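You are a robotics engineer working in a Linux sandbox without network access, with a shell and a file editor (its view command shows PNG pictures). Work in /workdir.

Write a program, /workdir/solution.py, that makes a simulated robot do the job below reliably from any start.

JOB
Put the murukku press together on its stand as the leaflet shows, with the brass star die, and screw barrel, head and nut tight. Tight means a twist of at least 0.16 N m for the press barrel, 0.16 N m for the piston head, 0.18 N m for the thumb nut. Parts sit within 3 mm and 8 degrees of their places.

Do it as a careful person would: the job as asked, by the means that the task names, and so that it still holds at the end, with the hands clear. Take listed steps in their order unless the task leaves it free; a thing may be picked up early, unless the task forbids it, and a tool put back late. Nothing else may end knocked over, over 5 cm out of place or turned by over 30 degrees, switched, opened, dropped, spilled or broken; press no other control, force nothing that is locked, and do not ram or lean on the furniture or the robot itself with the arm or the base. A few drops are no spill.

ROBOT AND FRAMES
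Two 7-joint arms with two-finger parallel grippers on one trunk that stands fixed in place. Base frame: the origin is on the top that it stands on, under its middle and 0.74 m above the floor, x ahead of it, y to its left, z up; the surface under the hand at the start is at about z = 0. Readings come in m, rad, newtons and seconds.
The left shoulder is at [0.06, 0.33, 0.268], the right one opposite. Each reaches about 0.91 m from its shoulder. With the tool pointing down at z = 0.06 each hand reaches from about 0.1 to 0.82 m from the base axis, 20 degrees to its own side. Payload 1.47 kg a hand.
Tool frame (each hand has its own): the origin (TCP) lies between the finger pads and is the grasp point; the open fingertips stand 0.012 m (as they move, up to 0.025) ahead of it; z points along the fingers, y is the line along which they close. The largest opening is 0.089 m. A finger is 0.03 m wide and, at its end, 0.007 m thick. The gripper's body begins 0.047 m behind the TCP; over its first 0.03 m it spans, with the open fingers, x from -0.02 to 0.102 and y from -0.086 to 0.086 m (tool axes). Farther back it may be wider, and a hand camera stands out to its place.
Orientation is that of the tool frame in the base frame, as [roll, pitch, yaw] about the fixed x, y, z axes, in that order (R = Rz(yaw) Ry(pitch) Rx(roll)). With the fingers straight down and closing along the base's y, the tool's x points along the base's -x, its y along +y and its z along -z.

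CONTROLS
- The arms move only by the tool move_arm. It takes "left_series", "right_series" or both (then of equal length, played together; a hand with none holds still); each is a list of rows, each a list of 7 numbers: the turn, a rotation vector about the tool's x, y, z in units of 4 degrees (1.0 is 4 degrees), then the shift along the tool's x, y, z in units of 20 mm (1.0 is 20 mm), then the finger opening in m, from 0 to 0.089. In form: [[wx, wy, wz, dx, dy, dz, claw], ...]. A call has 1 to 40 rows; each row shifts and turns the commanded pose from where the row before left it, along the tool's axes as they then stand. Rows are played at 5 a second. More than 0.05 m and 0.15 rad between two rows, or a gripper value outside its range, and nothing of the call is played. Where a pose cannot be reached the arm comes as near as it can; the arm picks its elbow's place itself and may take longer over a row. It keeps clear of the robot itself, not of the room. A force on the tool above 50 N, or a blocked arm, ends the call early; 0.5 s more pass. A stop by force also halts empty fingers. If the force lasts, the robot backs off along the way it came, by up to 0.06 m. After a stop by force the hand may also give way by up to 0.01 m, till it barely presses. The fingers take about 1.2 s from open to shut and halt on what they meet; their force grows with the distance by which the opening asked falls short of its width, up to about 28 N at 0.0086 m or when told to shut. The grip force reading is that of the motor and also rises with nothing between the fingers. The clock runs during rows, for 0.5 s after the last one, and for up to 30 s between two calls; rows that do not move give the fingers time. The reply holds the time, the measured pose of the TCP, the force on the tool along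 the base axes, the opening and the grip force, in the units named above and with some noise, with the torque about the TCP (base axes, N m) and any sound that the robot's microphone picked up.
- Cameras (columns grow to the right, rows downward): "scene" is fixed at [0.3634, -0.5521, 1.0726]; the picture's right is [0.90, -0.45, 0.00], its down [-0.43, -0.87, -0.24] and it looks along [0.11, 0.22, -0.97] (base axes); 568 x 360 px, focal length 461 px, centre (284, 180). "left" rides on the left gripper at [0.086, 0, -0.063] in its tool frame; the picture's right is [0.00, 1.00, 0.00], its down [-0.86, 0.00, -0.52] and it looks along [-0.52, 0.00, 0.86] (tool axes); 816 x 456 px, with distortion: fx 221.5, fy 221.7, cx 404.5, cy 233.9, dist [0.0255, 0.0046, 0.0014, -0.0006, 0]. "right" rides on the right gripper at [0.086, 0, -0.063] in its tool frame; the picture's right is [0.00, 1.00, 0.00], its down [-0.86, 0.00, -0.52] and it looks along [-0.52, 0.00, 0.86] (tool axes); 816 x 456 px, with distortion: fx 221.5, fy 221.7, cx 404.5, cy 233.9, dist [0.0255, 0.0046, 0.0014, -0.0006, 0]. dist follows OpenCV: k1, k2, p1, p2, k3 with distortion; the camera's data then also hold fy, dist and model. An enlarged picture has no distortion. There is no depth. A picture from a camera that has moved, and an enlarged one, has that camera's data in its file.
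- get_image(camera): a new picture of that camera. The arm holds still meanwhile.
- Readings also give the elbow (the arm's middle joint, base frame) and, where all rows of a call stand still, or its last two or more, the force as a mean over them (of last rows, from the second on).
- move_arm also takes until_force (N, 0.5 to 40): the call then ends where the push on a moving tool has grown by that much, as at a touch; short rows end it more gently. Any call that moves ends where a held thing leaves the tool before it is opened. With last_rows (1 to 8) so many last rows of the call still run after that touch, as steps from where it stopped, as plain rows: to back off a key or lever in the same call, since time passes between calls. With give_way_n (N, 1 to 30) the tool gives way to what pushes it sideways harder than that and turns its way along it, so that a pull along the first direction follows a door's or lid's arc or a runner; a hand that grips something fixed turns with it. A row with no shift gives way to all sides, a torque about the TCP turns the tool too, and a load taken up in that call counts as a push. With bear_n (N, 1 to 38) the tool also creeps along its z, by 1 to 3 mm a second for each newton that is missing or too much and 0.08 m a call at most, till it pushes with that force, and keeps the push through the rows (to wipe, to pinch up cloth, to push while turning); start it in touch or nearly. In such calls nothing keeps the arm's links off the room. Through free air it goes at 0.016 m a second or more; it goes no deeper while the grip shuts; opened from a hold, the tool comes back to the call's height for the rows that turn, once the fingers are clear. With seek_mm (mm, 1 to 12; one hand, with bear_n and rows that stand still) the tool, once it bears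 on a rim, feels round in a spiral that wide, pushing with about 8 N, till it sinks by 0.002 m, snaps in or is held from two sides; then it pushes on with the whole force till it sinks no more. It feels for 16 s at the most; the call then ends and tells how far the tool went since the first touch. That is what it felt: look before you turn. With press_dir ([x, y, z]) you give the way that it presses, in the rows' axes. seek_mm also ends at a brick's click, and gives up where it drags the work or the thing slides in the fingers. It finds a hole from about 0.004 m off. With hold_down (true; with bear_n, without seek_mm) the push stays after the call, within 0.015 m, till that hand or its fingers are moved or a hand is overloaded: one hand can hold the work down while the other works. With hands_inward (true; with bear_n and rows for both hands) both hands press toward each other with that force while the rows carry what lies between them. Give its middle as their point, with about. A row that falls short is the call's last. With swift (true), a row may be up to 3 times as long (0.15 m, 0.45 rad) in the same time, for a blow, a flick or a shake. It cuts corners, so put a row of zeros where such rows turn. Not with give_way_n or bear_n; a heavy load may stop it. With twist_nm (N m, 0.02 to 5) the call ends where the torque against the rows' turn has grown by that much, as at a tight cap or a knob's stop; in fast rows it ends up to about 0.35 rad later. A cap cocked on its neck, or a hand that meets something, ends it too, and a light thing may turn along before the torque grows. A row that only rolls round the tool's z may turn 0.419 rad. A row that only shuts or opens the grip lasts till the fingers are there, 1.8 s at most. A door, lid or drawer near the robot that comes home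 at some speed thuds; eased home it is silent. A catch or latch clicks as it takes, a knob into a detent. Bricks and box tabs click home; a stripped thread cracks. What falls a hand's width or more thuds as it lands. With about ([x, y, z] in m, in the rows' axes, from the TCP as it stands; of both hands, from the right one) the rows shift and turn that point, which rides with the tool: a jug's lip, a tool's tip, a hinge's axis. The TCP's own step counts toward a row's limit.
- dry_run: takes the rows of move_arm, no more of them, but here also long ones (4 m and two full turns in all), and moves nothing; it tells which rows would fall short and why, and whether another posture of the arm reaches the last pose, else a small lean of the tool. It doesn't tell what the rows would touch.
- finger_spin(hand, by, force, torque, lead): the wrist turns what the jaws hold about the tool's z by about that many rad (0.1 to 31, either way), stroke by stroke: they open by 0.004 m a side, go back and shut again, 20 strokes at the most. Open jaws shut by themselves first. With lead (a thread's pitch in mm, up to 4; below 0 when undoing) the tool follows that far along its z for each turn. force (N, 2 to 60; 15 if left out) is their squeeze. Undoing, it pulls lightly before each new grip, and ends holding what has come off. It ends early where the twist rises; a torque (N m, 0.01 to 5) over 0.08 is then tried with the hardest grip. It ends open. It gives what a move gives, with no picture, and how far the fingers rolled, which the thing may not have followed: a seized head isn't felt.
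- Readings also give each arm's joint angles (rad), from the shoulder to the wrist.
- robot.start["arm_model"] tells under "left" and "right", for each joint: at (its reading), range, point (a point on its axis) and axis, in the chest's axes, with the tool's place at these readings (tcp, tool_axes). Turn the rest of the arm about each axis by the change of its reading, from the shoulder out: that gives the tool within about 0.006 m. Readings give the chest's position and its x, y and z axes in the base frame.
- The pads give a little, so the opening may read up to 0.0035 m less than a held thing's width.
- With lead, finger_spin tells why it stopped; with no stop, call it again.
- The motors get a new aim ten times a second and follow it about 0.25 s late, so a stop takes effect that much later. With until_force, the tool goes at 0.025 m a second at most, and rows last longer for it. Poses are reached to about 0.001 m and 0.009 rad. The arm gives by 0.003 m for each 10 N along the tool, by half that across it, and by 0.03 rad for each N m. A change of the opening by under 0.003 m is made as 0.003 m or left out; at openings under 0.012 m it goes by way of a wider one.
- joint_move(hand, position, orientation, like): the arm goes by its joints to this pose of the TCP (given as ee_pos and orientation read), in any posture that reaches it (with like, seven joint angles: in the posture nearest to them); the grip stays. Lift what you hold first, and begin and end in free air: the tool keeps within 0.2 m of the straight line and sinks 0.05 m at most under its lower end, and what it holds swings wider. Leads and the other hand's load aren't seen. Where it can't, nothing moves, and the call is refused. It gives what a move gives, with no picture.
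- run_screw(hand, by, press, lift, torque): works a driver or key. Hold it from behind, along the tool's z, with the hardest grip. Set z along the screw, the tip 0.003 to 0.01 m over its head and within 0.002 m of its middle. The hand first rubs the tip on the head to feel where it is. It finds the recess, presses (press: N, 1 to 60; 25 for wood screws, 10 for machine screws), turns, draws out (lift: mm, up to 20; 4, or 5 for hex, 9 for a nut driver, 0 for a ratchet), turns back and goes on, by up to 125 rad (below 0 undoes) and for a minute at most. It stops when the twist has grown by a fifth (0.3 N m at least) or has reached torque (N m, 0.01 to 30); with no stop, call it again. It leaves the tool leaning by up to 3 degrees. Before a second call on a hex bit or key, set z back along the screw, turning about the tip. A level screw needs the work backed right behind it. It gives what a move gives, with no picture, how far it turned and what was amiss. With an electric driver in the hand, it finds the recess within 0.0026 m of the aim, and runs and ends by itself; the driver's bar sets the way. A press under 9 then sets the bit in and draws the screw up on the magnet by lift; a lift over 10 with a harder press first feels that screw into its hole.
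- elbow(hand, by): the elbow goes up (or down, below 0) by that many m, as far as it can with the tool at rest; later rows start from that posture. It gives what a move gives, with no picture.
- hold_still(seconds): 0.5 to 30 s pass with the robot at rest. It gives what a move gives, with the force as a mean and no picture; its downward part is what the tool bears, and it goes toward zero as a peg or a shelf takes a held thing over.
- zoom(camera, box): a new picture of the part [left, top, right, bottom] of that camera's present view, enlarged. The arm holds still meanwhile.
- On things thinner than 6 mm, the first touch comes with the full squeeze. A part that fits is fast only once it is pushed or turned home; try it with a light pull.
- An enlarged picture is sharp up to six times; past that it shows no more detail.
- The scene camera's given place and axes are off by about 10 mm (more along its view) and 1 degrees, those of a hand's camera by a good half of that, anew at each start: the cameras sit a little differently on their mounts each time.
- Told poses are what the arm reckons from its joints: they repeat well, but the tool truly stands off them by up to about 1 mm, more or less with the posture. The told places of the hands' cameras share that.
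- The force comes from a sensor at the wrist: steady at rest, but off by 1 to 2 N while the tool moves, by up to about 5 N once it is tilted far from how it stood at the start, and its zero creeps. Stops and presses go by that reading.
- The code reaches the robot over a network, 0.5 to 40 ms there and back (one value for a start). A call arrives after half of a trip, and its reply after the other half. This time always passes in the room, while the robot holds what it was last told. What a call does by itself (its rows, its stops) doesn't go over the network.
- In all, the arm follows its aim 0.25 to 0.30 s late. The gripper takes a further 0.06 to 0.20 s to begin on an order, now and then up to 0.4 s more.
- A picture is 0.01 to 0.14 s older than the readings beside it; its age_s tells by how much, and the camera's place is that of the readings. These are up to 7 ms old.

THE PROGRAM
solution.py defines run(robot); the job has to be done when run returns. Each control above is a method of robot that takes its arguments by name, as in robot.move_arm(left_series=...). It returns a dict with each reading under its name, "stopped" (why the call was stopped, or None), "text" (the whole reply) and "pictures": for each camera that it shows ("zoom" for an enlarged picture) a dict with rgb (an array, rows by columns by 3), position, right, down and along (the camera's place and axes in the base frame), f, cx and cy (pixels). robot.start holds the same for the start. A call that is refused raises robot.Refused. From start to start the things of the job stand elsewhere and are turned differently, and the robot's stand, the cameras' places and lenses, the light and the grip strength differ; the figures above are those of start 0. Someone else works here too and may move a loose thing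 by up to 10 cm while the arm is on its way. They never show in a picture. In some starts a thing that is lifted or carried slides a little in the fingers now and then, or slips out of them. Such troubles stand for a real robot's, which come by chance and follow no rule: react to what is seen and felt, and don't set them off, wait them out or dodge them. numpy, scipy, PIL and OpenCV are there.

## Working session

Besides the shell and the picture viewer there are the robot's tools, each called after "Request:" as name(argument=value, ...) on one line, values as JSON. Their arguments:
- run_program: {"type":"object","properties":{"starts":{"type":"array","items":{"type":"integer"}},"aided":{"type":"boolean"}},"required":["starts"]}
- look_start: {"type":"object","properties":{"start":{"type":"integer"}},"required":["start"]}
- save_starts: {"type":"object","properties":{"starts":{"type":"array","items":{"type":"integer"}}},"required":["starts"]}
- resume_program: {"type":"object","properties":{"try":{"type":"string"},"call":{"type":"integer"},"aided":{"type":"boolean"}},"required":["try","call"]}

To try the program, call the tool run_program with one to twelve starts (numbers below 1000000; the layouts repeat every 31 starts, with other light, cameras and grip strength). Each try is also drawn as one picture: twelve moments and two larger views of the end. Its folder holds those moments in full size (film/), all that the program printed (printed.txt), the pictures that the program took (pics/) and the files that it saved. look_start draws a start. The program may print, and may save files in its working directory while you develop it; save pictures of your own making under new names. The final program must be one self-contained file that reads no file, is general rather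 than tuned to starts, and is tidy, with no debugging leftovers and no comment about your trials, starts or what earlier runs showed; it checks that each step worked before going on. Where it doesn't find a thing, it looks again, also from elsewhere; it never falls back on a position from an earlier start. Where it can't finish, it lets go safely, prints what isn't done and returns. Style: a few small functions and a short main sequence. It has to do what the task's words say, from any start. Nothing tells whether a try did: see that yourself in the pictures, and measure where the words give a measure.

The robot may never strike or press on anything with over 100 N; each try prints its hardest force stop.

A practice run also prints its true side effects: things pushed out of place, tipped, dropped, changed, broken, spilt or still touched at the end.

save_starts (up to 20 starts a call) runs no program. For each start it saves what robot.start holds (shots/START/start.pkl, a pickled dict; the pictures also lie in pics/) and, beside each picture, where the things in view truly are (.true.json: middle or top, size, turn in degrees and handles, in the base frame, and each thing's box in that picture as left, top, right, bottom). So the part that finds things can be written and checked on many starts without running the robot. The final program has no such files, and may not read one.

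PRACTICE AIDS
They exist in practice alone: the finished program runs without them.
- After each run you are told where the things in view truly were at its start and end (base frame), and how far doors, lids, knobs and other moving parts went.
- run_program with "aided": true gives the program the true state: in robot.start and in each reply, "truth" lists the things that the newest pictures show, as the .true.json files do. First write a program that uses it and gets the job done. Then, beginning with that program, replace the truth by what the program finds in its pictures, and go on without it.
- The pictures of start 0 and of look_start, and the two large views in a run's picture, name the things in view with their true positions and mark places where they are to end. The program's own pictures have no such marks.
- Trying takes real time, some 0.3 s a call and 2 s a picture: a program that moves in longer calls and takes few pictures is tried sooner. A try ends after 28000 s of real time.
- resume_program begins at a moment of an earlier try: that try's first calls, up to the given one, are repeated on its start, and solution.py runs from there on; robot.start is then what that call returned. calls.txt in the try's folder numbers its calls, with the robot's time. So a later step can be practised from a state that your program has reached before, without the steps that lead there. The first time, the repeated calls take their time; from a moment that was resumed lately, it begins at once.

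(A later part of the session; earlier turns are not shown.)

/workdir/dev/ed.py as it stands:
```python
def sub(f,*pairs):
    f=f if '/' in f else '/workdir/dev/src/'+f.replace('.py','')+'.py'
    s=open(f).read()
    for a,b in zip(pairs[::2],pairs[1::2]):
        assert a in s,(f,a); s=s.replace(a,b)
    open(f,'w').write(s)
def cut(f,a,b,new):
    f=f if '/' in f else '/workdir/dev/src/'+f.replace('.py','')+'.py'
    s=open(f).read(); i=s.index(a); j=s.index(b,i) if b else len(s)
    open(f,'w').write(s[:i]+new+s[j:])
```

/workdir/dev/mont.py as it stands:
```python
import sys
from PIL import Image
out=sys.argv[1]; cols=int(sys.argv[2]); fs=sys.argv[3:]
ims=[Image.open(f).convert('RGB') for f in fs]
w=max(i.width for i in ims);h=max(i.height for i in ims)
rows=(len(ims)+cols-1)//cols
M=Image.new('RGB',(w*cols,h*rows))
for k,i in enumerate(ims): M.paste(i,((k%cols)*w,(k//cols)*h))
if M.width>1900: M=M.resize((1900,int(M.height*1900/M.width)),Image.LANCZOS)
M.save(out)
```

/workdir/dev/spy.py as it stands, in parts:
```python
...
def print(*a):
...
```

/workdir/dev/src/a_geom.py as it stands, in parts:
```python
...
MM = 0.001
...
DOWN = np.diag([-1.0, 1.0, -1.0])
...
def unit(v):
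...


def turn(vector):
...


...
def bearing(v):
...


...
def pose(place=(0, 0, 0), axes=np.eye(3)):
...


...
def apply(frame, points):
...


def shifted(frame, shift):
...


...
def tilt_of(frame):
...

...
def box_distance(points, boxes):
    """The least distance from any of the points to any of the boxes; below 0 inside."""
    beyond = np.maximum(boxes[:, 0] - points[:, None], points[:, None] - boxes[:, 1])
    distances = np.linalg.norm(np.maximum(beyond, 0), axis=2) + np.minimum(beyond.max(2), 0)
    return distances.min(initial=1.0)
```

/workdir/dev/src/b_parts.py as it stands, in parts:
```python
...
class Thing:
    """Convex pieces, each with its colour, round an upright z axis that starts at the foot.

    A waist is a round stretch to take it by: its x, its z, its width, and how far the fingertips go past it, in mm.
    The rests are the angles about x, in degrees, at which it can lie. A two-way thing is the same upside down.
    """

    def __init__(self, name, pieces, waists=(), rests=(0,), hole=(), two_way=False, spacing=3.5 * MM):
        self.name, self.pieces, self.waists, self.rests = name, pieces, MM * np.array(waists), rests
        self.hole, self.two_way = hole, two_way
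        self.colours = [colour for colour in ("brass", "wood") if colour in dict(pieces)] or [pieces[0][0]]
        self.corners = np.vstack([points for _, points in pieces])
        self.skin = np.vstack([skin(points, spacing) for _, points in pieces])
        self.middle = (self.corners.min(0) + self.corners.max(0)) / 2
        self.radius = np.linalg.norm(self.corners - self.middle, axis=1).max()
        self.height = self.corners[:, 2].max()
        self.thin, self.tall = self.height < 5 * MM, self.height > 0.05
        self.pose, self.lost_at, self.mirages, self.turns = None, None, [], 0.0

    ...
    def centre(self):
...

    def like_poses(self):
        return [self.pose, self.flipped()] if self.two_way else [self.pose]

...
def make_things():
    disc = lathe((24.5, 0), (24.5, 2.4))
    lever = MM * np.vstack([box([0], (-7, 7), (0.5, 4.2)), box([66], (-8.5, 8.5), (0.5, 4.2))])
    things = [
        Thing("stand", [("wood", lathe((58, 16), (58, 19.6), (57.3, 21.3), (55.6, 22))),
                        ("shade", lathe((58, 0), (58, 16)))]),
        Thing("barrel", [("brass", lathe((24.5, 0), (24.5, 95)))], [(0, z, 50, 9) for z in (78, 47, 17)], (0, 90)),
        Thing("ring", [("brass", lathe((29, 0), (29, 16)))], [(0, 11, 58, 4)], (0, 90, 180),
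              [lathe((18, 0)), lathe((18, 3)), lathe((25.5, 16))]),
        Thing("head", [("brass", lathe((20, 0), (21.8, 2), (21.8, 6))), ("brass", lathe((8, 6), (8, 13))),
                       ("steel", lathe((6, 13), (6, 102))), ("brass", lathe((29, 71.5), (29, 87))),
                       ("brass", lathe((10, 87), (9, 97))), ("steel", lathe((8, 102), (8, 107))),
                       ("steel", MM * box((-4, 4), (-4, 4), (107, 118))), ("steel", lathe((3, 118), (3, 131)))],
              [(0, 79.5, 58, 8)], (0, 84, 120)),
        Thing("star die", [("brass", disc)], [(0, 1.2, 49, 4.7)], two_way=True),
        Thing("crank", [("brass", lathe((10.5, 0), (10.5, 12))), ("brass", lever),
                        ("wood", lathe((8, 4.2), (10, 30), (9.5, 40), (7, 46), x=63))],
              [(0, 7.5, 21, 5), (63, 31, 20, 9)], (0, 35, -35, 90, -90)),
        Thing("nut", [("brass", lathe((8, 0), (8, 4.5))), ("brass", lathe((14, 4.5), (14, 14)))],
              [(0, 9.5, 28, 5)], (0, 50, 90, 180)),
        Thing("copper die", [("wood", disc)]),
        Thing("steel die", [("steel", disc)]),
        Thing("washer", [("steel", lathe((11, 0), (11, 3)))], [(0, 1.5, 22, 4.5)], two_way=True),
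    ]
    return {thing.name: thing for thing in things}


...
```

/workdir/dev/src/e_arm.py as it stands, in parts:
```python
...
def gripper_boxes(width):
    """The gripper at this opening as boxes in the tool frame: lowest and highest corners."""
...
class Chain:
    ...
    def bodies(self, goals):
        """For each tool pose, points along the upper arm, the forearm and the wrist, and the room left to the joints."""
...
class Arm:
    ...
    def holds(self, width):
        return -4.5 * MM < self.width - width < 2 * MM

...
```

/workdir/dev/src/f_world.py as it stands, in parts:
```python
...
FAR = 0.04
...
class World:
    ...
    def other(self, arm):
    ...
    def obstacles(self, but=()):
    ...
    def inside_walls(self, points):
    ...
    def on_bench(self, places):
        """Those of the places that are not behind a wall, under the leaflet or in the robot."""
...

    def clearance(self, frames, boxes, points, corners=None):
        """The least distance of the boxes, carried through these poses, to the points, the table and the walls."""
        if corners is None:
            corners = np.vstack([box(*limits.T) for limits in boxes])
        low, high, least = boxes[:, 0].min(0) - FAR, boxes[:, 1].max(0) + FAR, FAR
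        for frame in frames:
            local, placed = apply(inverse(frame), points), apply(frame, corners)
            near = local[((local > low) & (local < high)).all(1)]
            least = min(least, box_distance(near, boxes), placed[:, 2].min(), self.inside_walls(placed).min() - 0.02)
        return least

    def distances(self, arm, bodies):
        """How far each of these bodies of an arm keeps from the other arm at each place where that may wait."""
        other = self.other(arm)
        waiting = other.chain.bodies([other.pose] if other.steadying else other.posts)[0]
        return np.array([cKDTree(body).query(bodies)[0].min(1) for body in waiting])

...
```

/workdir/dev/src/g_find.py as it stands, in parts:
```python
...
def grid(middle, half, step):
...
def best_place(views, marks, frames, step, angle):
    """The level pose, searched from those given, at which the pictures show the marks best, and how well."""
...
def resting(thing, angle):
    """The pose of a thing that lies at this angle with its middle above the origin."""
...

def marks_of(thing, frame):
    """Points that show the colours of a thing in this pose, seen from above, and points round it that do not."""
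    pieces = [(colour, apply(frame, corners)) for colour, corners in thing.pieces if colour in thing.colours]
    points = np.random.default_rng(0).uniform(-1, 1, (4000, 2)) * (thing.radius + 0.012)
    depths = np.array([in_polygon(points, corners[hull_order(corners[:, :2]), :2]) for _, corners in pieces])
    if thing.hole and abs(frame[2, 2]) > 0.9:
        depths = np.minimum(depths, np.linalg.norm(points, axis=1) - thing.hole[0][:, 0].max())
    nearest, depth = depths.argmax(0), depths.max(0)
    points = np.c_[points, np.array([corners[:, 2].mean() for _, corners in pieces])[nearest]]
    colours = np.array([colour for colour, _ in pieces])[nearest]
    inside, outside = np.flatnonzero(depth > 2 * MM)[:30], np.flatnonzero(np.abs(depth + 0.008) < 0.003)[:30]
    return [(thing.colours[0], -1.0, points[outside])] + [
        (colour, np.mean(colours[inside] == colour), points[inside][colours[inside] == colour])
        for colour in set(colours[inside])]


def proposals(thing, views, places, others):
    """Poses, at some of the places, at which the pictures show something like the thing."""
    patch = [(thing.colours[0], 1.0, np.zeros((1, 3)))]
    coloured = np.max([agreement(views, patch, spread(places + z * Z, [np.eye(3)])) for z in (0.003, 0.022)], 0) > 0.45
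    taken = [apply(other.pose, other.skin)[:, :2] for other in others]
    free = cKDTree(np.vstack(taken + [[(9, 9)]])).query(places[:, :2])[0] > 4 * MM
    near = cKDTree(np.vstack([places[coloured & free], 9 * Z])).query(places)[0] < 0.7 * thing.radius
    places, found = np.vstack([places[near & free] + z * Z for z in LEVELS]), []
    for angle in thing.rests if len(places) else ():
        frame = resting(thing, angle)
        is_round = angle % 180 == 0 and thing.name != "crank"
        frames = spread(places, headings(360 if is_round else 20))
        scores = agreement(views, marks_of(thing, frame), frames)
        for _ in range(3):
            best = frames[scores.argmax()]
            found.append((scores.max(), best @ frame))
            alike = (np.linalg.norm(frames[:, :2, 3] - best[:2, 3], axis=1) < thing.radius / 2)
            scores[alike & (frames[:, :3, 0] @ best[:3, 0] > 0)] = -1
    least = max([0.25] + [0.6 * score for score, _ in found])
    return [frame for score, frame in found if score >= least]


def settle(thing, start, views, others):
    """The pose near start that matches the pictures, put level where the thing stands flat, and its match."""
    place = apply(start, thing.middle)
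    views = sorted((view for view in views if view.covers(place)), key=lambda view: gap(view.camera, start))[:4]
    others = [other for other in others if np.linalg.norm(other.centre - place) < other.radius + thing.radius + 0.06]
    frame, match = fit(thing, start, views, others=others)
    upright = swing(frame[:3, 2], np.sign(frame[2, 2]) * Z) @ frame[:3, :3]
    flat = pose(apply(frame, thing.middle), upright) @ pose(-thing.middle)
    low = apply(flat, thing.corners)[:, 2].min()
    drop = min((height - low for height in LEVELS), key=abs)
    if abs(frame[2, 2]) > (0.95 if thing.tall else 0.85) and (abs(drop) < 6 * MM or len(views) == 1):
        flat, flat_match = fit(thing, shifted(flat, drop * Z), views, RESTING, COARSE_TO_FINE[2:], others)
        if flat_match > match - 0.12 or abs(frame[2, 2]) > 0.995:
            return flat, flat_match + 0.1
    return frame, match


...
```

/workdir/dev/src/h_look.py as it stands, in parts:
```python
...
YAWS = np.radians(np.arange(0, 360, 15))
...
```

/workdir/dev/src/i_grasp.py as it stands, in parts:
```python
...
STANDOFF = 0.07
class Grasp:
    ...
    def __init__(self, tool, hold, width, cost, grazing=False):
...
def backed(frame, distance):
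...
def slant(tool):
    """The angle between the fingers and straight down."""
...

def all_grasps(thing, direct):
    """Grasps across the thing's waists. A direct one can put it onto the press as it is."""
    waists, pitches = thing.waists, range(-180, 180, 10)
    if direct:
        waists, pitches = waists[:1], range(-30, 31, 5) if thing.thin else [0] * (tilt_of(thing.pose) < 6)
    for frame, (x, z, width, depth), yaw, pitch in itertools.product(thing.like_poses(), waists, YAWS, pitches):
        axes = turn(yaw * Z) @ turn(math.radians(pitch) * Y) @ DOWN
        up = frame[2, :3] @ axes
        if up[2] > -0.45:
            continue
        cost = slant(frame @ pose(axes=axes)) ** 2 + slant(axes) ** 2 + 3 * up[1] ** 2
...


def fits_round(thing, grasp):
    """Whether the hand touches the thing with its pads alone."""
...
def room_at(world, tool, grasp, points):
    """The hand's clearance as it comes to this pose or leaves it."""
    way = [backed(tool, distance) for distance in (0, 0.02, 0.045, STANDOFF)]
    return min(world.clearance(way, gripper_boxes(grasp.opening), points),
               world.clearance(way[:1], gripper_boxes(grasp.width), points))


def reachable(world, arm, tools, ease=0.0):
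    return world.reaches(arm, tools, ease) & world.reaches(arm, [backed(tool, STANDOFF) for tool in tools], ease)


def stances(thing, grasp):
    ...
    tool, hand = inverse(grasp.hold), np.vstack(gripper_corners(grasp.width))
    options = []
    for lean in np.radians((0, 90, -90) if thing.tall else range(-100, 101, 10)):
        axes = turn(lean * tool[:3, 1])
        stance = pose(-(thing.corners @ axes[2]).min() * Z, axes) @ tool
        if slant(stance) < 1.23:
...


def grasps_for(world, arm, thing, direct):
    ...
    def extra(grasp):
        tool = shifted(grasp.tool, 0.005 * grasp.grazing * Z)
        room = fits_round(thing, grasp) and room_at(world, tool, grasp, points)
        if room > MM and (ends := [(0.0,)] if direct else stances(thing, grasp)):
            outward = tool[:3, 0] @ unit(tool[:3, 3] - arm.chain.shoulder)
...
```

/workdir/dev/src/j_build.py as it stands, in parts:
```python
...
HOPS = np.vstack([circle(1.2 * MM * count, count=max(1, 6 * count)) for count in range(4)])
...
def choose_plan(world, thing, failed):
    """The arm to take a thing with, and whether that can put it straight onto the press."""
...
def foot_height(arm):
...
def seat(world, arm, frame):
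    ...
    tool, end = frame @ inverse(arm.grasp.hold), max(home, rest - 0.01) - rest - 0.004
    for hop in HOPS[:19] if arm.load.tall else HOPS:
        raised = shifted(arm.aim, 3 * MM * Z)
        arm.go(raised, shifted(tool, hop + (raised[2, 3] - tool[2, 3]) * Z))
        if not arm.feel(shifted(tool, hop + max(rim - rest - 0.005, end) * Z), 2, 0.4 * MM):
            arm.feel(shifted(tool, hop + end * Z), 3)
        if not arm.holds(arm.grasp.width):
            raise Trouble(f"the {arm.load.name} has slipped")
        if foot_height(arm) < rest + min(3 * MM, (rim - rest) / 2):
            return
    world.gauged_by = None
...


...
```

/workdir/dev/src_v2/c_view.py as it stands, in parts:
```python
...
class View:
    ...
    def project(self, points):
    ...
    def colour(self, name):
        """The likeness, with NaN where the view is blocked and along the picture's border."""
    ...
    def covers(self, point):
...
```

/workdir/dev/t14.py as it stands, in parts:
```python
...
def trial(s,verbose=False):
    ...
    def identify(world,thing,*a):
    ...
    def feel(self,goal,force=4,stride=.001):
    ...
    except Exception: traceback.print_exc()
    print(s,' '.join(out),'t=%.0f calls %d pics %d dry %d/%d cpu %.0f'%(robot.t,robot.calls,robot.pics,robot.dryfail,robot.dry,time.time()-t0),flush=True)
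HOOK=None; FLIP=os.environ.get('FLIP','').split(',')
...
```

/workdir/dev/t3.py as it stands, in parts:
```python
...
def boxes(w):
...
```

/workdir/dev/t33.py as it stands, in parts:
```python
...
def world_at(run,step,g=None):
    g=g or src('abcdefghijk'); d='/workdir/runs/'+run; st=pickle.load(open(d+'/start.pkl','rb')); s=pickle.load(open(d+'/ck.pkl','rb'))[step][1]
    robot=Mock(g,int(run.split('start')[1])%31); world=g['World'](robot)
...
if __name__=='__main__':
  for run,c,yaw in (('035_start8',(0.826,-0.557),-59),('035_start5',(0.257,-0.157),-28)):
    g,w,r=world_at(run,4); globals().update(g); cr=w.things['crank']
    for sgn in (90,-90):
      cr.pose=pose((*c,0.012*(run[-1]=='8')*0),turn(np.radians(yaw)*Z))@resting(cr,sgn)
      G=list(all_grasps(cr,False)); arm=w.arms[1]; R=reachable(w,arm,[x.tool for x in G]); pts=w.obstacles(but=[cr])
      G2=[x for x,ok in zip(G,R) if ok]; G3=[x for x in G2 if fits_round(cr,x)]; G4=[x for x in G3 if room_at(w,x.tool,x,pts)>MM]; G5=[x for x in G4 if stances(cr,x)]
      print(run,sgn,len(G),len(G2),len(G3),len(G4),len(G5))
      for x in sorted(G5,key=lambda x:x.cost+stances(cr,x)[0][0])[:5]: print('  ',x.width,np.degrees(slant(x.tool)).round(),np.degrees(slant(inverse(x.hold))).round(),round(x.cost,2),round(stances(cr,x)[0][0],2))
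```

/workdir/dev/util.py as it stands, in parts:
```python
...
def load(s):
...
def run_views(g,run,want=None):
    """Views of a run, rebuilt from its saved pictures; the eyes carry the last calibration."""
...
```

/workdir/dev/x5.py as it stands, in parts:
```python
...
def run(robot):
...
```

```bash
cd /workdir/dev && sed -i 's/for run,c,yaw in/for rn,c,yaw in/; s/world_at(run,4)/world_at(rn,4)/; s/(run\[-1\]/(rn[-1]/; s/print(run,sgn/print(rn,sgn/' t33.py && python t33.py; ls ../runs/035_start5/pics | grep zoom.png | sed -n '44,66p' | tr '\n' ' '; python mont.py o.png 2 ../runs/035_start8/pics/3{77,83}_zoom.png
```

```text
035_start8 90 872 181 96 0 0
035_start8 -90 872 183 9 0 0
035_start5 90 872 559 211 2 2
   0.02 0.0 90.0 2.47 1.05
   0.02 0.0 90.0 2.77 1.05
035_start5 -90 872 540 221 0 0
302_zoom.png 309_zoom.png 317_zoom.png 320_zoom.png 324_zoom.png 333_zoom.png 345_zoom.png 348_zoom.png 353_zoom.png 356_zoom.png 360_zoom.png 371_zoom.png 374_zoom.png 377_zoom.png 381_zoom.png 384_zoom.png 391_zoom.png 392_zoom.png 461_zoom.png 464_zoom.png 468_zoom.png 472_zoom.png 475_zoom.png 
```

View /workdir/dev/o.png

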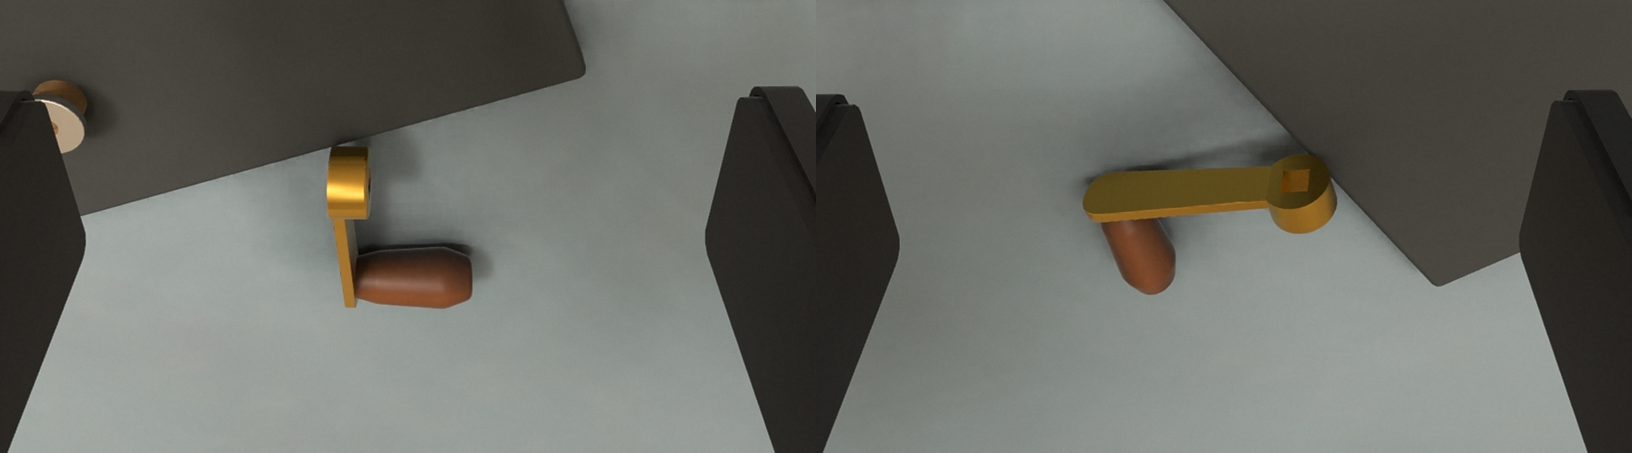

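```bash
cd /workdir/dev && cat > t34.py <<'E'
from t33 import *
g,w,r=world_at('035_start8',4); globals().update(g); cr=w.things['crank']
print([ (b.pose[:3,3],np.degrees(bearing(b.pose[:3,0]))) for b in w.boards])
for sgn in (90,-90):
  cr.pose=pose((0.826,-0.557,0),turn(np.radians(-59)*Z))@resting(cr,sgn); print(sgn,apply(cr.pose,[(0,0,0),(.063,0,.031)]))
  G=list(all_grasps(cr,False)); arm=w.arms[1]; R=reachable(w,arm,[x.tool for x in G]); pts=w.obstacles(but=[cr])
  G3=[x for x,ok in zip(G,R) if ok and fits_round(cr,x)]
  for x in sorted(G3,key=lambda x:-room_at(w,x.tool,x,pts))[:4]: print(x.width,np.degrees(slant(x.tool)).round(),x.tool[2,1].round(2),room_at(w,x.tool,x,pts),room_at(w,x.tool,x,pts[:1]))
  G3=[x for x in G if fits_round(cr,x) and room_at(w,x.tool,x,pts)>MM]
  print([(x.width,np.degrees(slant(x.tool)).round(),arm.chain.bodies([x.tool,backed(x.tool,STANDOFF)])[1].round(2)) for x in G3])
E
python t34.py
```

```text
[(array([ 0.23  , -0.0797, -0.    ]), np.float64(128.18607879455806)), (array([ 0.6933, -0.48  ,  0.    ]), np.float64(140.545223096363))]
90 [[ 0.8296 -0.5184  0.0105]
 [ 0.8355 -0.5883  0.0105]]
0.02 33.0 0.26 -0.004010162757252349 -0.004010162757252349
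0.02 33.0 -0.26 -0.004010162757252363 -0.004010162757252363
0.02 42.0 0.26 -0.004422812009623543 -0.004422812009623543
0.02 61.0 0.26 -0.004461239218320232 -0.004461239218320232
[(np.float64(0.02), np.float64(30.0), array([-1.  , -0.28])), (np.float64(0.02), np.float64(20.0), array([-1., -1.])), (np.float64(0.02), np.float64(10.0), array([-1., -1.])), (np.float64(0.02), np.float64(10.0), array([-1., -1.])), (np.float64(0.02), np.float64(0.0), array([-1., -1.])), (np.float64(0.02), np.float64(0.0), array([-1., -1.])), (np.float64(0.02), np.float64(10.0), array([-1., -1.])), (np.float64(0.02), np.float64(10.0), array([-1., -1.])), (np.float64(0.02), np.float64(20.0), array([-1., -1.])), (np.float64(0.02), np.float64(30.0), array([-1., -1.])), (np.float64(0.02), np.float64(40.0), array([-1., -1.])), (np.float64(0.02), np.float64(50.0), array([-1., -1.])), (np.float64(0.02), np.float64(30.0), array([-1., -1.])), (np.float64(0.02), np.float64(20.0), array([-1., -1.])), (np.float64(0.02), np.float64(10.0), array([-1., -1.])), (np.float64(0.02), np.float64(10.0), array([-1., -1.])), (np.float64(0.02), np.float64(0.0), array([-1., -1.])), (np.float64(0.02), np.float64(0.0), array([-1., -1.])), (np.float64(0.02), np.float64(10.0), array([-1., -1.])), (np.float64(0.02), np.float64(10.0), array([-1., -1.])), (np.float64(0.02), np.float64(20.0), array([-1., -1.])), (np.float64(0.02), np.float64(30.0), array([-1.  , -0.28])), (np.float64(0.02), np.float64(40.0), array([-1.  ,  0.11])), (np.float64(0.02), np.float64(50.0), array([-0.17,  0.37])), (np.float64(0.02), np.float64(60.0), array([-0.09,  0.48]))]
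-90 [[ 0.7902 -0.5421  0.0105]
 [ 0.8492 -0.5801  0.0105]]
0.02 42.0 0.26 -0.00442281200962355 -0.00442281200962355
0.02 42.0 -0.26 -0.008733570561226367 -0.008733570561226367
0.02 46.0 0.71 -0.011669733256971446 -0.011669733256971446
0.02 46.0 0.71 -0.013549916705835496 -0.013549916705835496
[(np.float64(0.02), np.float64(30.0), array([-1., -1.])), (np.float64(0.02), np.float64(20.0), array([-1., -1.])), (np.float64(0.02), np.float64(10.0), array([-1., -1.])), (np.float64(0.02), np.float64(10.0), array([-1., -1.])), (np.float64(0.02), np.float64(0.0), array([-1., -1.])), (np.float64(0.02), np.float64(0.0), array([-1., -1.])), (np.float64(0.02), np.float64(10.0), array([-1., -1.])), (np.float64(0.02), np.float64(10.0), array([-1., -1.])), (np.float64(0.02), np.float64(20.0), array([-1., -1.])), (np.float64(0.02), np.float64(30.0), array([-1., -1.])), (np.float64(0.02), np.float64(40.0), array([-1., -1.])), (np.float64(0.02), np.float64(30.0), array([-1., -1.])), (np.float64(0.02), np.float64(20.0), array([-1., -1.])), (np.float64(0.02), np.float64(10.0), array([-1., -1.])), (np.float64(0.02), np.float64(10.0), array([-1., -1.])), (np.float64(0.02), np.float64(0.0), array([-1., -1.])), (np.float64(0.02), np.float64(0.0), array([-1., -1.])), (np.float64(0.02), np.float64(10.0), array([-1., -1.])), (np.float64(0.02), np.float64(10.0), array([-1., -1.])), (np.float64(0.02), np.float64(20.0), array([-1., -1.])), (np.float64(0.02), np.float64(30.0), array([-1., -1.])), (np.float64(0.02), np.float64(40.0), array([-1.  , -0.03])), (np.float64(0.02), np.float64(50.0), array([-1.  ,  0.24]))]
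```

```bash
cd /workdir && cp -r dev/src dev/src_v3 && python - <<'E'
import sys; sys.path.insert(0,'dev')
from ed import *
sub('b_parts','''    A waist is a round stretch to take it by: its x, its z, its width, and how far the fingertips go past it, in mm.
''','''    A waist is a round stretch to take it by: its x, its z, its width, and how far the fingertips go past it, in mm.
    A flat is the same for a stretch that is taken by its upper and lower face.
''')
sub('b_parts','''    def __init__(self, name, pieces, waists=(), rests=(0,), hole=(), two_way=False, spacing=3.5 * MM):
        self.name, self.pieces, self.waists, self.rests = name, pieces, MM * np.array(waists), rests
        self.hole, self.two_way = hole, two_way''','''    def __init__(self, name, pieces, waists=(), rests=(0,), hole=(), flats=(), two_way=False, spacing=3.5 * MM):
        self.name, self.pieces, self.rests, self.hole, self.two_way = name, pieces, rests, hole, two_way
        self.waists, self.flats = MM * np.array(waists), MM * np.array(flats)''')
sub('b_parts','''(0, 35, -35, 90, -90)),''','''(0, 35, -35, 90, -90), flats=[(0, 6, 12, 5), (32, 2.3, 3.7, 5)]),''')
sub('b_parts','''[(0, 1.2, 49, 4.7)], two_way''','''[(0, 1.2, 49, 4.7)], (0, 90), two_way''')
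sub('b_parts','''[(0, 1.5, 22, 4.5)], two_way''','''[(0, 1.5, 22, 4.5)], (0, 90), two_way''')
cut('i_grasp','def all_grasps','        up = frame','''def ways_to_hold(thing, direct):
    """Waists and flats, each with a pitch of the tool. In a direct way the thing can go onto the press as it is."""
    if direct:
        pitches = range(-30, 31, 5) if thing.thin else [0] * (tilt_of(thing.pose) < 6)
        return [(thing.waists[0], math.radians(pitch) * Y) for pitch in pitches]
    return ([(waist, math.radians(pitch) * Y) for waist in thing.waists for pitch in range(-180, 180, 10)]
            + [(flat, sign * math.pi / 2 * X) for flat in thing.flats for sign in (1, -1)])


def all_grasps(thing, direct):
    for frame, ((x, z, width, depth), pitch), yaw in itertools.product(thing.like_poses(), ways_to_hold(thing, direct), YAWS):
        axes = turn(yaw * Z) @ turn(pitch) @ DOWN
''')
sub('i_grasp','''    options = []
    for lean in np.radians((0, 90, -90) if thing.tall else range(-100, 101, 10)):
        axes = turn(lean * tool[:3, 1])
''','''    options, by_flats = [], abs(tool[2, 1]) > 0.5
    for lean in np.radians((0, 90, -90) if thing.tall or by_flats else range(-100, 101, 10)):
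        axes = turn(lean * tool[:3, 0 if by_flats else 1])
''')
sub('e_arm','''        return -4.5 * MM < self.width - width < 2 * MM''','''        return max(width - 4.5 * MM, 0.5 * MM) < self.width < width + 2 * MM''')
cut('j_build','        if not arm.feel(shifted(tool, hop + max(rim','        if not arm.holds','''        arm.feel(shifted(tool, hop + max(rim - rest - 0.005, end) * Z), 2, 0.4 * MM)
        for force in (3, 4, 5):
            if seated < foot_height(arm) < rim - 2.5 * MM:
                arm.feel(shifted(arm.aim, (rest + end - foot_height(arm)) * Z), force)
''')
sub('j_build','''        if foot_height(arm) < rest + min(3 * MM, (rim - rest) / 2):
            return''','''        if foot_height(arm) < seated:
            return''')
sub('j_build','''    for hop in HOPS[:19]''','''    seated = rest + min(3 * MM, (rim - rest) / 2) + 3 * MM * arm.load.thin
    for hop in HOPS[:19]''')
E
sed -n '/^def seat/,/^def leave/p' dev/src/j_build.py; sed -n '/^def all_grasps/,/^def fits/p' dev/src/i_grasp.py
cat > dev/t35.py <<'E'
"""How many random resting poses after a drop have no grasp."""
from t33 import *
import glob
rng=np.random.default_rng(int(sys.argv[2]) if len(sys.argv)>2 else 0); g=src('abcdefghijk'); G=type('G',(),g)
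runs=[os.path.basename(d) for d in glob.glob('/workdir/runs/03[25]_start*')]
name=sys.argv[1]; step=[s[1] for s in g['STEPS']].index(name); bad=0; n=0; t0=time.time()
while n<int(os.environ.get('N',40)):
    rn=runs[rng.integers(len(runs))]
    try: _,w,r=world_at(rn,step,g)
    except KeyError: continue
    th=w.things[name]
    if th.pose is None: continue
    u=rng.uniform(0,1); p=(th.centre*(1-u)+w.axis*u+rng.normal(0,0.04,3))*(1,1,0); ang=th.rests[rng.integers(len(th.rests))]
    pts=w.obstacles(but=[th]); ok=False
    for z in (0,0.012,0.022):
        th.pose=G.pose(p+z*G.Z,G.turn(rng.uniform(0,6.3)*G.Z))@G.resting(th,ang); S=G.apply(th.pose,th.skin)
        under=pts[(pts[:,2]>z-0.002)&(pts[:,2]<z+0.001)]
        sup=z==0 or (len(under) and G.cKDTree(under[:,:2]).query(S[:,:2])[0].mean()<0.004)
        hi=pts[pts[:,2]>z+0.002]
        if sup and G.cKDTree(hi[:,:2]).query(S[:,:2])[0].min()>0.003 and len(w.on_bench(p[None])): ok=True; break
    if not ok: continue
    n+=1; arm,d=G.choose_plan(w,th,set())
    if arm is None: bad+=1; print(rn,'ang',ang,'z',z,'at',th.centre.round(3),'axis %.3f'%np.linalg.norm((th.centre-w.axis)[:2]),'sh',[round(np.linalg.norm((th.centre-a.chain.shoulder)[:2]),2) for a in w.arms],flush=True)
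print(name,'no grasp',bad,'of',n,'cpu %.0f'%(time.time()-t0))
E
cd dev; (python t35.py crank > m0.txt 2>&1; python t35.py washer >> m0.txt 2>&1) & cd /workdir/dev; python t35.py nut > m1.txt 2>&1; python t35.py head >> m1.txt 2>&1; wait; cat m0.txt m1.txt
```

```text
def seat(world, arm, frame):
    """Lowers the load to its first rest, hopping round that place for as long as it stands on the rim."""
    rim, rest, home = HEIGHTS[arm.load.name]
    touch_rim(arm, frame)
    tool, end = frame @ inverse(arm.grasp.hold), max(home, rest - 0.01) - rest - 0.004
    seated = rest + min(3 * MM, (rim - rest) / 2) + 3 * MM * arm.load.thin
    for hop in HOPS[:19] if arm.load.tall else HOPS:
        raised = shifted(arm.aim, 3 * MM * Z)
        arm.go(raised, shifted(tool, hop + (raised[2, 3] - tool[2, 3]) * Z))
        arm.feel(shifted(tool, hop + max(rim - rest - 0.005, end) * Z), 2, 0.4 * MM)
        for force in (3, 4, 5):
            if seated < foot_height(arm) < rim - 2.5 * MM:
                arm.feel(shifted(arm.aim, (rest + end - foot_height(arm)) * Z), force)
        if not arm.holds(arm.grasp.width):
            raise Trouble(f"the {arm.load.name} has slipped")
        if foot_height(arm) < seated:
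            return
    world.gauged_by = None
    raise Trouble(f"the {arm.load.name} does not go into its place")


def leave_on_press(world, arm):
def all_grasps(thing, direct):
    for frame, ((x, z, width, depth), pitch), yaw in itertools.product(thing.like_poses(), ways_to_hold(thing, direct), YAWS):
        axes = turn(yaw * Z) @ turn(pitch) @ DOWN
        up = frame[2, :3] @ axes
        if up[2] > -0.45:
            continue
        cost = slant(frame @ pose(axes=axes)) ** 2 + slant(axes) ** 2 + 3 * up[1] ** 2
        for deep, aside in itertools.product((1.0, 0.7), (0.0, 0.008) if abs(up[0]) > 0.1 else (0.0,)):
            tool = pose((x, 0, z) + axes @ (math.copysign(aside, up[0]), 0, deep * depth - finger_tip(width)), axes)
            if apply(frame @ tool, box((-0.015, 0.015), [0], [finger_tip(width)]))[:, 2].min() > MM:
                yield Grasp(frame @ tool, inverse(tool), width, cost + (1 - deep) + 15 * aside)
        if thing.height < 0.02 and abs(frame[2, 2]) > 0.999 and abs(up[0]) > 0.4:
            ground = (frame[2, 2] < 0) * thing.height * Z
            tool = pose(ground + axes @ (math.copysign(0.012, up[0]), 0, -finger_tip(width)), axes)
            yield Grasp(frame @ tool, inverse(tool), width, cost + 0.7, grazing=True)


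def fits_round(thing, grasp):
Still running in the background as job /tmp/bash_jobs.1000/f5d35e08c489 (pid 8259).
```

```bash
cd /workdir/dev; cat m0.txt m1.txt; ps aux | grep t35 | head -3
```

```text
crank no grasp 0 of 40 cpu 173
032_start1 ang 90 z 0 at [0.196 0.065 0.011] axis 0.229 sh [np.float64(0.3), np.float64(0.42)]
035_start11 ang 90 z 0.012 at [ 0.068 -0.06   0.023] axis 0.358 sh [np.float64(0.39), np.float64(0.27)]
035_start4 ang 90 z 0.022 at [ 0.216 -0.031  0.033] axis 0.048 sh [np.float64(0.39), np.float64(0.34)]
032_start6 ang 90 z 0 at [ 0.404 -0.214  0.014] axis 0.082 sh [np.float64(0.64), np.float64(0.36)]
nut no grasp 1 of 40 cpu 389
head no grasp 0 of 40 cpu 313
agent     8436  0.0  0.0   4320  2656 ?        S    22:12   0:00 grep t35
```

```bash
cd /workdir/dev; pkill -f t35.py; cat > t36.py <<'E'
from t33 import *
import cProfile,pstats
g,w,r=world_at('035_start4',5); G=type('G',(),g); th=w.things['washer']
def f():
  for p,ang in (((0.3,-0.1,0),0),((0.3,-0.1,0),90),((0.25,-0.28,0.012),0)):
    t0=time.time(); th.pose=G.pose(p)@G.resting(th,ang); a,d=G.choose_plan(w,th,set()); print(a and a.side,d,time.time()-t0)
cProfile.run('f()','/tmp/p'); pstats.Stats('/tmp/p').sort_stats('cumtime').print_stats(22)
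E
python t36.py | cut -c1-150 | grep -v '^$'
```

```text
left True 2.94566011428833
left False 20.482434272766113
right True 36.64351439476013
Thu Dec 24 22:14:11 2026    /tmp/p
         1579248 function calls (1579240 primitive calls) in 60.072 seconds
   Ordered by: cumulative time
   List reduced from 188 to 22 due to restriction <22>
   ncalls  tottime  percall  cumtime  percall filename:lineno(function)
        1    0.000    0.000   60.072   60.072 {built-in method builtins.exec}
        1    0.000    0.000   60.072   60.072 <string>:1(<module>)
        1    0.000    0.000   60.072   60.072 /workdir/dev/t36.py:4(f)
        3    0.006    0.002   60.071   20.024 /workdir/dev/src/j_build.py:46(choose_plan)
        8    0.002    0.000   55.010    6.876 {built-in method builtins.next}
       14    0.020    0.001   55.008    3.929 /workdir/dev/src/i_grasp.py:28(best_first)
     1409    0.050    0.000   54.962    0.039 /workdir/dev/src/i_grasp.py:119(extra)
     1409    0.091    0.000   54.053    0.038 /workdir/dev/src/i_grasp.py:83(room_at)
     2947    4.651    0.002   54.002    0.018 /workdir/dev/src/f_world.py:73(clearance)
     8583   15.677    0.002   41.045    0.005 /workdir/dev/src/a_geom.py:126(box_distance)
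    78666   26.477    0.000   26.477    0.000 {method 'reduce' of 'numpy.ufunc' objects}
    12958    0.084    0.000   15.954    0.001 {method 'max' of 'numpy.ndarray' objects}
        8    0.017    0.002    4.313    0.539 /workdir/dev/src/i_grasp.py:108(grasps_for)
       28    0.652    0.023    4.119    0.147 /workdir/dev/src/f_world.py:90(reaches)
    23923    3.850    0.000    3.863    0.000 /workdir/dev/src/a_geom.py:71(apply)
        8    0.004    0.000    3.586    0.448 /workdir/dev/src/i_grasp.py:90(reachable)
     7174    0.062    0.000    3.349    0.000 {method 'all' of 'numpy.ndarray' objects}
       56    0.005    0.000    3.066    0.055 /workdir/dev/src/e_arm.py:82(bodies)
       56    0.651    0.012    2.980    0.053 /workdir/dev/src/e_arm.py:59(solve)
```

```bash
cd /workdir && python - <<'E'
import sys; sys.path.insert(0,'dev')
from ed import *
cut('a_geom','    beyond = np.maximum(boxes[:, 0] - points[:, None]','    return distances.min','''    places, (low, high) = np.float32(points.T, order="C")[:, None], np.float32(boxes.transpose(1, 2, 0))[..., None]
    beyond = np.maximum(low - places, places - high)
    depth = beyond.max(0).min(initial=1.0)
''')
sub('a_geom','    return distances.min(initial=1.0)','    return float(depth if depth < 0 else (np.maximum(beyond, 0) ** 2).sum(0).min(initial=1.0) ** 0.5)')
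sub('a_geom','np.float32(points.T, order="C")','np.ascontiguousarray(points.T, np.float32)')
cut('f_world','    def clearance','    def distances','''    def clearance(self, frames, boxes, points, corners=None, ample=FAR):
        """The least distance of the boxes, carried through these poses, to the points, the table and the walls."""
        if corners is None:
            corners = boxes[:, list(itertools.product((0, 1), repeat=3)), range(3)].reshape(-1, 3)
        placed = np.vstack([apply(frame, corners) for frame in frames])
        least = min(ample, placed[:, 2].min(), self.inside_walls(placed).min() - 0.02)
        low, high = boxes[:, 0].min(0)[:, None] - ample, boxes[:, 1].max(0)[:, None] + ample
        for frame in frames:
            if least > -2 * MM:
                local = frame[:3, :3].T @ points.T - (frame[:3, 3] @ frame[:3, :3])[:, None]
                least = min(least, box_distance(local[:, ((local > low) & (local < high)).all(0)].T, boxes))
        return least

''')
cut('i_grasp','    return min(world.clearance(way, gripper','\n\ndef reachable','''    room = world.clearance(way[:1], gripper_boxes(grasp.width), points, ample=0.012)
    return room if room < MM else world.clearance(way, gripper_boxes(grasp.opening), points, ample=room)
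''')
sub('i_grasp','''        room = fits_round(thing, grasp) and room_at(world, tool, grasp, points)
        if room > MM and (ends''','''        room = room_at(world, tool, grasp, points)
        if room > MM and fits_round(thing, grasp) and (ends''')
sub('i_grasp','< 0.42]','< 0.34]')
E
sed -n '/^def route_is_free/,/^def go_by/p' dev/src/f_world.py >/dev/null; cd dev; python t36.py | cut -c1-150 | grep -v '^$' | head -18
```

```text
left True 1.0061111450195312
left False 2.962118625640869
right True 2.920370578765869
Thu Dec 24 22:14:40 2026    /tmp/p
         1168325 function calls (1168317 primitive calls) in 6.889 seconds
   Ordered by: cumulative time
   List reduced from 190 to 22 due to restriction <22>
   ncalls  tottime  percall  cumtime  percall filename:lineno(function)
        1    0.000    0.000    6.889    6.889 {built-in method builtins.exec}
        1    0.000    0.000    6.889    6.889 <string>:1(<module>)
        1    0.000    0.000    6.889    6.889 /workdir/dev/t36.py:4(f)
        3    0.006    0.002    6.888    2.296 /workdir/dev/src/j_build.py:46(choose_plan)
        8    0.018    0.002    4.674    0.584 /workdir/dev/src/i_grasp.py:108(grasps_for)
       28    0.661    0.024    4.518    0.161 /workdir/dev/src/f_world.py:92(reaches)
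        8    0.004    0.001    3.823    0.478 /workdir/dev/src/i_grasp.py:90(reachable)
       56    0.005    0.000    3.431    0.061 /workdir/dev/src/e_arm.py:82(bodies)
       56    0.720    0.013    3.336    0.060 /workdir/dev/src/e_arm.py:59(solve)
     1568    1.261    0.001    1.731    0.001 /workdir/dev/src/e_arm.py:47(forward)
```

```bash
cd /workdir && cat > dev/t37.py <<'E'
from t33 import *
g,w,r=world_at('035_start11',5); G=type('G',(),g)
P=np.array([0.439,0.367,0.01])
S,eyes=run_views(g,'035_start11',lambda sh: 789<sh['n']<850 and sh['kind']=='zoom')
V=[sh for sh in S if 'view' in sh]
ims=[]
for sh in V:
    v=sh['view']
    if v.covers(P):
        uv=v.project(P)[0].astype(int); print(sh['n'],sh['tag'],uv,v.f)
        pad=lambda a:np.pad(a,((50,50),(50,50))+((0,0),)*(a.ndim-2))[uv[1]:uv[1]+100,uv[0]:uv[0]+100]
        ims+= [cv2.resize(pad(v.rgb),None,fx=3,fy=3),cv2.resize(pad(np.uint8(255*np.nan_to_num(v.colour('steel')))),None,fx=3,fy=3)]
grid(ims[:12],6,'o.png')
E
cd dev; python t37.py
```

```text
794 search washer [398 110] 461.0
797 search washer [385 326] 383.1
800 search washer [202 158] 458.9
803 search washer [570 293] 384.3
806 search washer [366  67] 461.0
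809 search washer [430 351] 384.3
822 search washer [605 399] 384.3
833 search washer [68 63] 458.9
836 search washer [628 356] 385.8
839 search washer [499 322] 461.0
843 search washer [284  89] 385.8
```

View /workdir/dev/o.png

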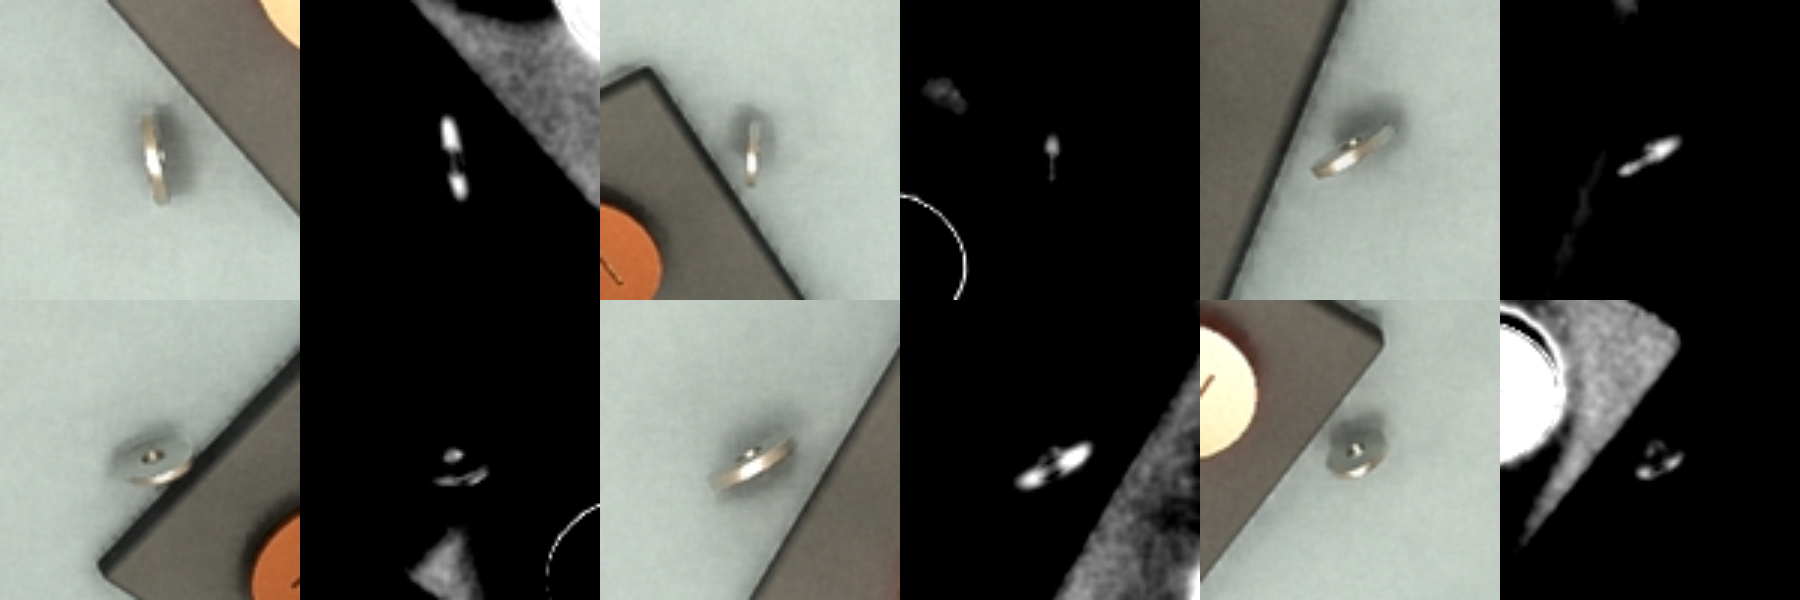

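```bash
cd /workdir && python - <<'E'
import sys; sys.path.insert(0,'dev')
from ed import *
sub('b_parts','''    def like_poses(self):''','''    def on_edge(self, frame):
        return self.thin and abs(frame[2, 2]) < 0.3

    def like_poses(self):''')
sub('g_find','''def marks_of(thing, frame):
    """Points that show the colours of a thing in this pose, seen from above, and points round it that do not."""
''','''def crest_marks(disc, frame):
    """The shining upper rim of a disc that stands on edge, and points round it; its faces mirror the table."""
    middle, normal = apply(frame, disc.middle), frame[:3, 2]
    along = disc.radius * unit(np.cross(normal, Z))
    crest = middle + np.array([math.sin(angle) * along + math.cos(angle) * disc.radius * Z for angle in np.linspace(-0.8, 0.8, 9)])
    around = np.vstack([crest[::2] + 0.007 * normal, crest[::2] - 0.007 * normal, crest[4] + np.outer((-1.6, 1.6), along)])
    return [(disc.colours[0], 1.0, crest), (disc.colours[0], -1.0, around)]


def marks_of(thing, frame):
    """Points that show the colours of a thing in this pose, seen from above, and points round it that do not."""
    if thing.on_edge(frame):
        return crest_marks(thing, frame)
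''')
sub('g_find','for z in (0.003, 0.022)], 0) > 0.45','for z in (0.003, 0.022, 0.033)], 0) > 0.45')
sub('g_find','''    others = [other for other in others if np.linalg.norm(other.centre - place)''','''    if thing.on_edge(start) and "steel" in thing.colours:
        frame, score = best_place(views, crest_marks(thing, shifted(start, -place)), pose(place)[None], 3 * MM, 15)
        return frame @ shifted(start, -place), min(score + 0.1, 0.7)
    others = [other for other in others if np.linalg.norm(other.centre - place)''')
E
cat > dev/t37.py <<'E'
from t33 import *
g,w,r=world_at('035_start11',5); G=type('G',(),g)
P=np.array([0.439,0.367,0.01])
S,eyes=run_views(g,'035_start11',lambda sh: 789<sh['n']<900 and sh['kind']=='zoom')
V=[sh for sh in S if 'view' in sh]; th=w.things['washer']
f=g['settle']
def st(*a):
    r=f(*a); print('     ',G.apply(r[0],th.middle),'%.0f m %.2f'%(G.tilt_of(r[0]),r[1])) if r[1]>.4 else 0; return r
g['settle']=st
for a,b in zip(V[::2],V[1::2]):
    if not np.allclose(a['args'][0],b['args'][0]): print('skip'); continue
    th.pose=None; t0=time.time(); ok=G.identify(w,th,[a['view'],b['view']],a['args'][0],0.22 if 'search' in a['tag'] else 0.06)
    print(a['n'],a['tag'],a['view'].covers(P) and b['view'].covers(P),ok,ok and (th.centre,G.tilt_of(th.pose)),'%.1f s'%(time.time()-t0))
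E
cd dev; python t37.py
```

```text
      [0.553  0.1179 0.0044] 16 m 0.49
      [0.5425 0.1152 0.0118] 22 m 0.46
      [0.5385 0.1426 0.032 ] 90 m 0.70
      [0.5385 0.1426 0.032 ] 90 m 0.70
      [0.5379 0.1335 0.023 ] 90 m 0.70
794 search washer True True (array([0.5385, 0.1426, 0.032 ]), 90.0) 1.0 s
      [0.3253 0.2334 0.0017] 29 m 0.75
      [0.3262 0.2441 0.0141] 30 m 0.75
      [0.337  0.2332 0.0012] 30 m 0.78
      [0.2806 0.2146 0.011 ] 90 m 0.60
      [0.2806 0.2146 0.011 ] 90 m 0.60
      [0.2881 0.2392 0.023 ] 90 m 0.59
800 search washer True False False 0.5 s
      [0.5325 0.0949 0.0015] 0 m 0.51
      [0.5337 0.0962 0.0015] 0 m 0.47
      [0.5568 0.1385 0.0225] 0 m 0.46
      [0.3494 0.2525 0.023 ] 90 m 0.70
      [0.3494 0.2525 0.023 ] 90 m 0.70
      [0.3542 0.2507 0.023 ] 90 m 0.70
806 search washer True True (array([0.3494, 0.2525, 0.023 ]), 90.0) 1.4 s
      [0.5661 0.1371 0.0225] 0 m 0.43
      [0.5523 0.1369 0.023 ] 90 m 0.70
      [0.5523 0.1369 0.023 ] 90 m 0.70
      [0.5437 0.1336 0.032 ] 90 m 0.70
812 inspect washer False True (array([0.5523, 0.1369, 0.023 ]), 90.0) 0.2 s
      [0.6225 0.1824 0.0135] 0 m 0.52
      [0.6225 0.1824 0.0135] 0 m 0.52
      [ 0.3747  0.2066 -0.0012] 32 m 0.50
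      [0.3886 0.158  0.011 ] 90 m 0.70
      [0.3886 0.158  0.011 ] 90 m 0.70
      [0.3931 0.1557 0.023 ] 90 m 0.70
819 search washer False True (array([0.3886, 0.158 , 0.011 ]), 90.0) 1.0 s
      [0.6221 0.1832 0.0135] 0 m 0.41
      [0.622  0.1832 0.0135] 0 m 0.41
      [0.5801 0.1641 0.032 ] 90 m 0.70
      [0.5801 0.1641 0.032 ] 90 m 0.70
      [0.5761 0.1615 0.032 ] 90 m 0.70
826 inspect washer False True (array([0.5801, 0.1641, 0.032 ]), 90.0) 0.3 s
      [0.6242 0.1837 0.0135] 0 m 0.51
      [0.6242 0.1837 0.0135] 0 m 0.51
      [0.4044 0.1774 0.023 ] 90 m 0.70
      [0.4044 0.1774 0.023 ] 90 m 0.70
      [0.41   0.1783 0.032 ] 90 m 0.70
833 search washer True True (array([0.4044, 0.1774, 0.023 ]), 90.0) 0.9 s
      [0.5682 0.1398 0.0225] 0 m 0.43
      [0.5685 0.1401 0.0225] 0 m 0.43
      [0.6198 0.1826 0.0135] 0 m 0.66
      [0.6311 0.1812 0.023 ] 90 m 0.70
      [0.6311 0.1812 0.023 ] 90 m 0.70
      [0.3736 0.1442 0.011 ] 90 m 0.70
839 search washer True True (array([0.6311, 0.1812, 0.023 ]), 90.0) 1.5 s
      [0.99   0.2461 0.0015] 0 m 0.44
      [0.9901 0.246  0.0015] 0 m 0.45
      [0.73   0.0999 0.023 ] 90 m 0.70
      [0.73   0.0999 0.023 ] 90 m 0.70
      [0.7357 0.0947 0.023 ] 90 m 0.70
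846 search washer False True (array([0.73  , 0.0999, 0.023 ]), 90.0) 0.9 s
      [0.7165 0.4226 0.0135] 0 m 0.43
      [0.5231 0.4127 0.011 ] 90 m 0.70
      [0.5231 0.4127 0.011 ] 90 m 0.70
      [0.5282 0.4183 0.011 ] 90 m 0.70
853 search washer False True (array([0.5231, 0.4127, 0.011 ]), 90.0) 0.7 s
      [ 0.33   -0.0927  0.0135] 0 m 0.42
      [ 0.33   -0.0927  0.0135] 0 m 0.42
      [0.3047 0.2291 0.011 ] 90 m 0.70
      [0.3047 0.2291 0.011 ] 90 m 0.70
      [0.3108 0.2235 0.023 ] 90 m 0.70
859 search washer False True (array([0.3047, 0.2291, 0.011 ]), 90.0) 1.2 s
      [ 0.3288  0.2304 -0.0009] 23 m 0.59
      [ 0.3234  0.2299 -0.0009] 24 m 0.62
      [0.3845 0.2098 0.011 ] 90 m 0.69
      [0.3845 0.2098 0.011 ] 90 m 0.69
      [0.3822 0.227  0.023 ] 90 m 0.60
865 search washer True True (array([0.3845, 0.2098, 0.011 ]), 90.0) 0.6 s
      [0.7139 0.4242 0.0135] 0 m 0.42
      [0.7369 0.793  0.023 ] 90 m 0.48
      [0.7369 0.793  0.023 ] 90 m 0.48
      [0.7334 0.7745 0.032 ] 90 m 0.48
872 search washer False False False 0.4 s
      [0.5226 0.3998 0.023 ] 90 m 0.59
      [0.5226 0.3998 0.023 ] 90 m 0.59
      [0.5512 0.3997 0.023 ] 90 m 0.59
879 search washer False False False 0.6 s
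      [-0.0216  0.4094  0.023 ] 90 m 0.70
      [-0.0216  0.4094  0.023 ] 90 m 0.70
      [0.2904 0.2091 0.011 ] 90 m 0.68
885 search washer False True (array([-0.0216,  0.4094,  0.023 ]), 90.0) 0.7 s
      [ 0.1567 -0.2032  0.0015] 0 m 0.42
      [ 0.16   -0.2004  0.0135] 0 m 0.41
      [ 0.3384 -0.128   0.023 ] 90 m 0.70
      [ 0.3384 -0.128   0.023 ] 90 m 0.70
      [ 0.3434 -0.14    0.032 ] 90 m 0.70
893 search washer False True (array([ 0.3384, -0.128 ,  0.023 ]), 90.0) 0.6 s
```

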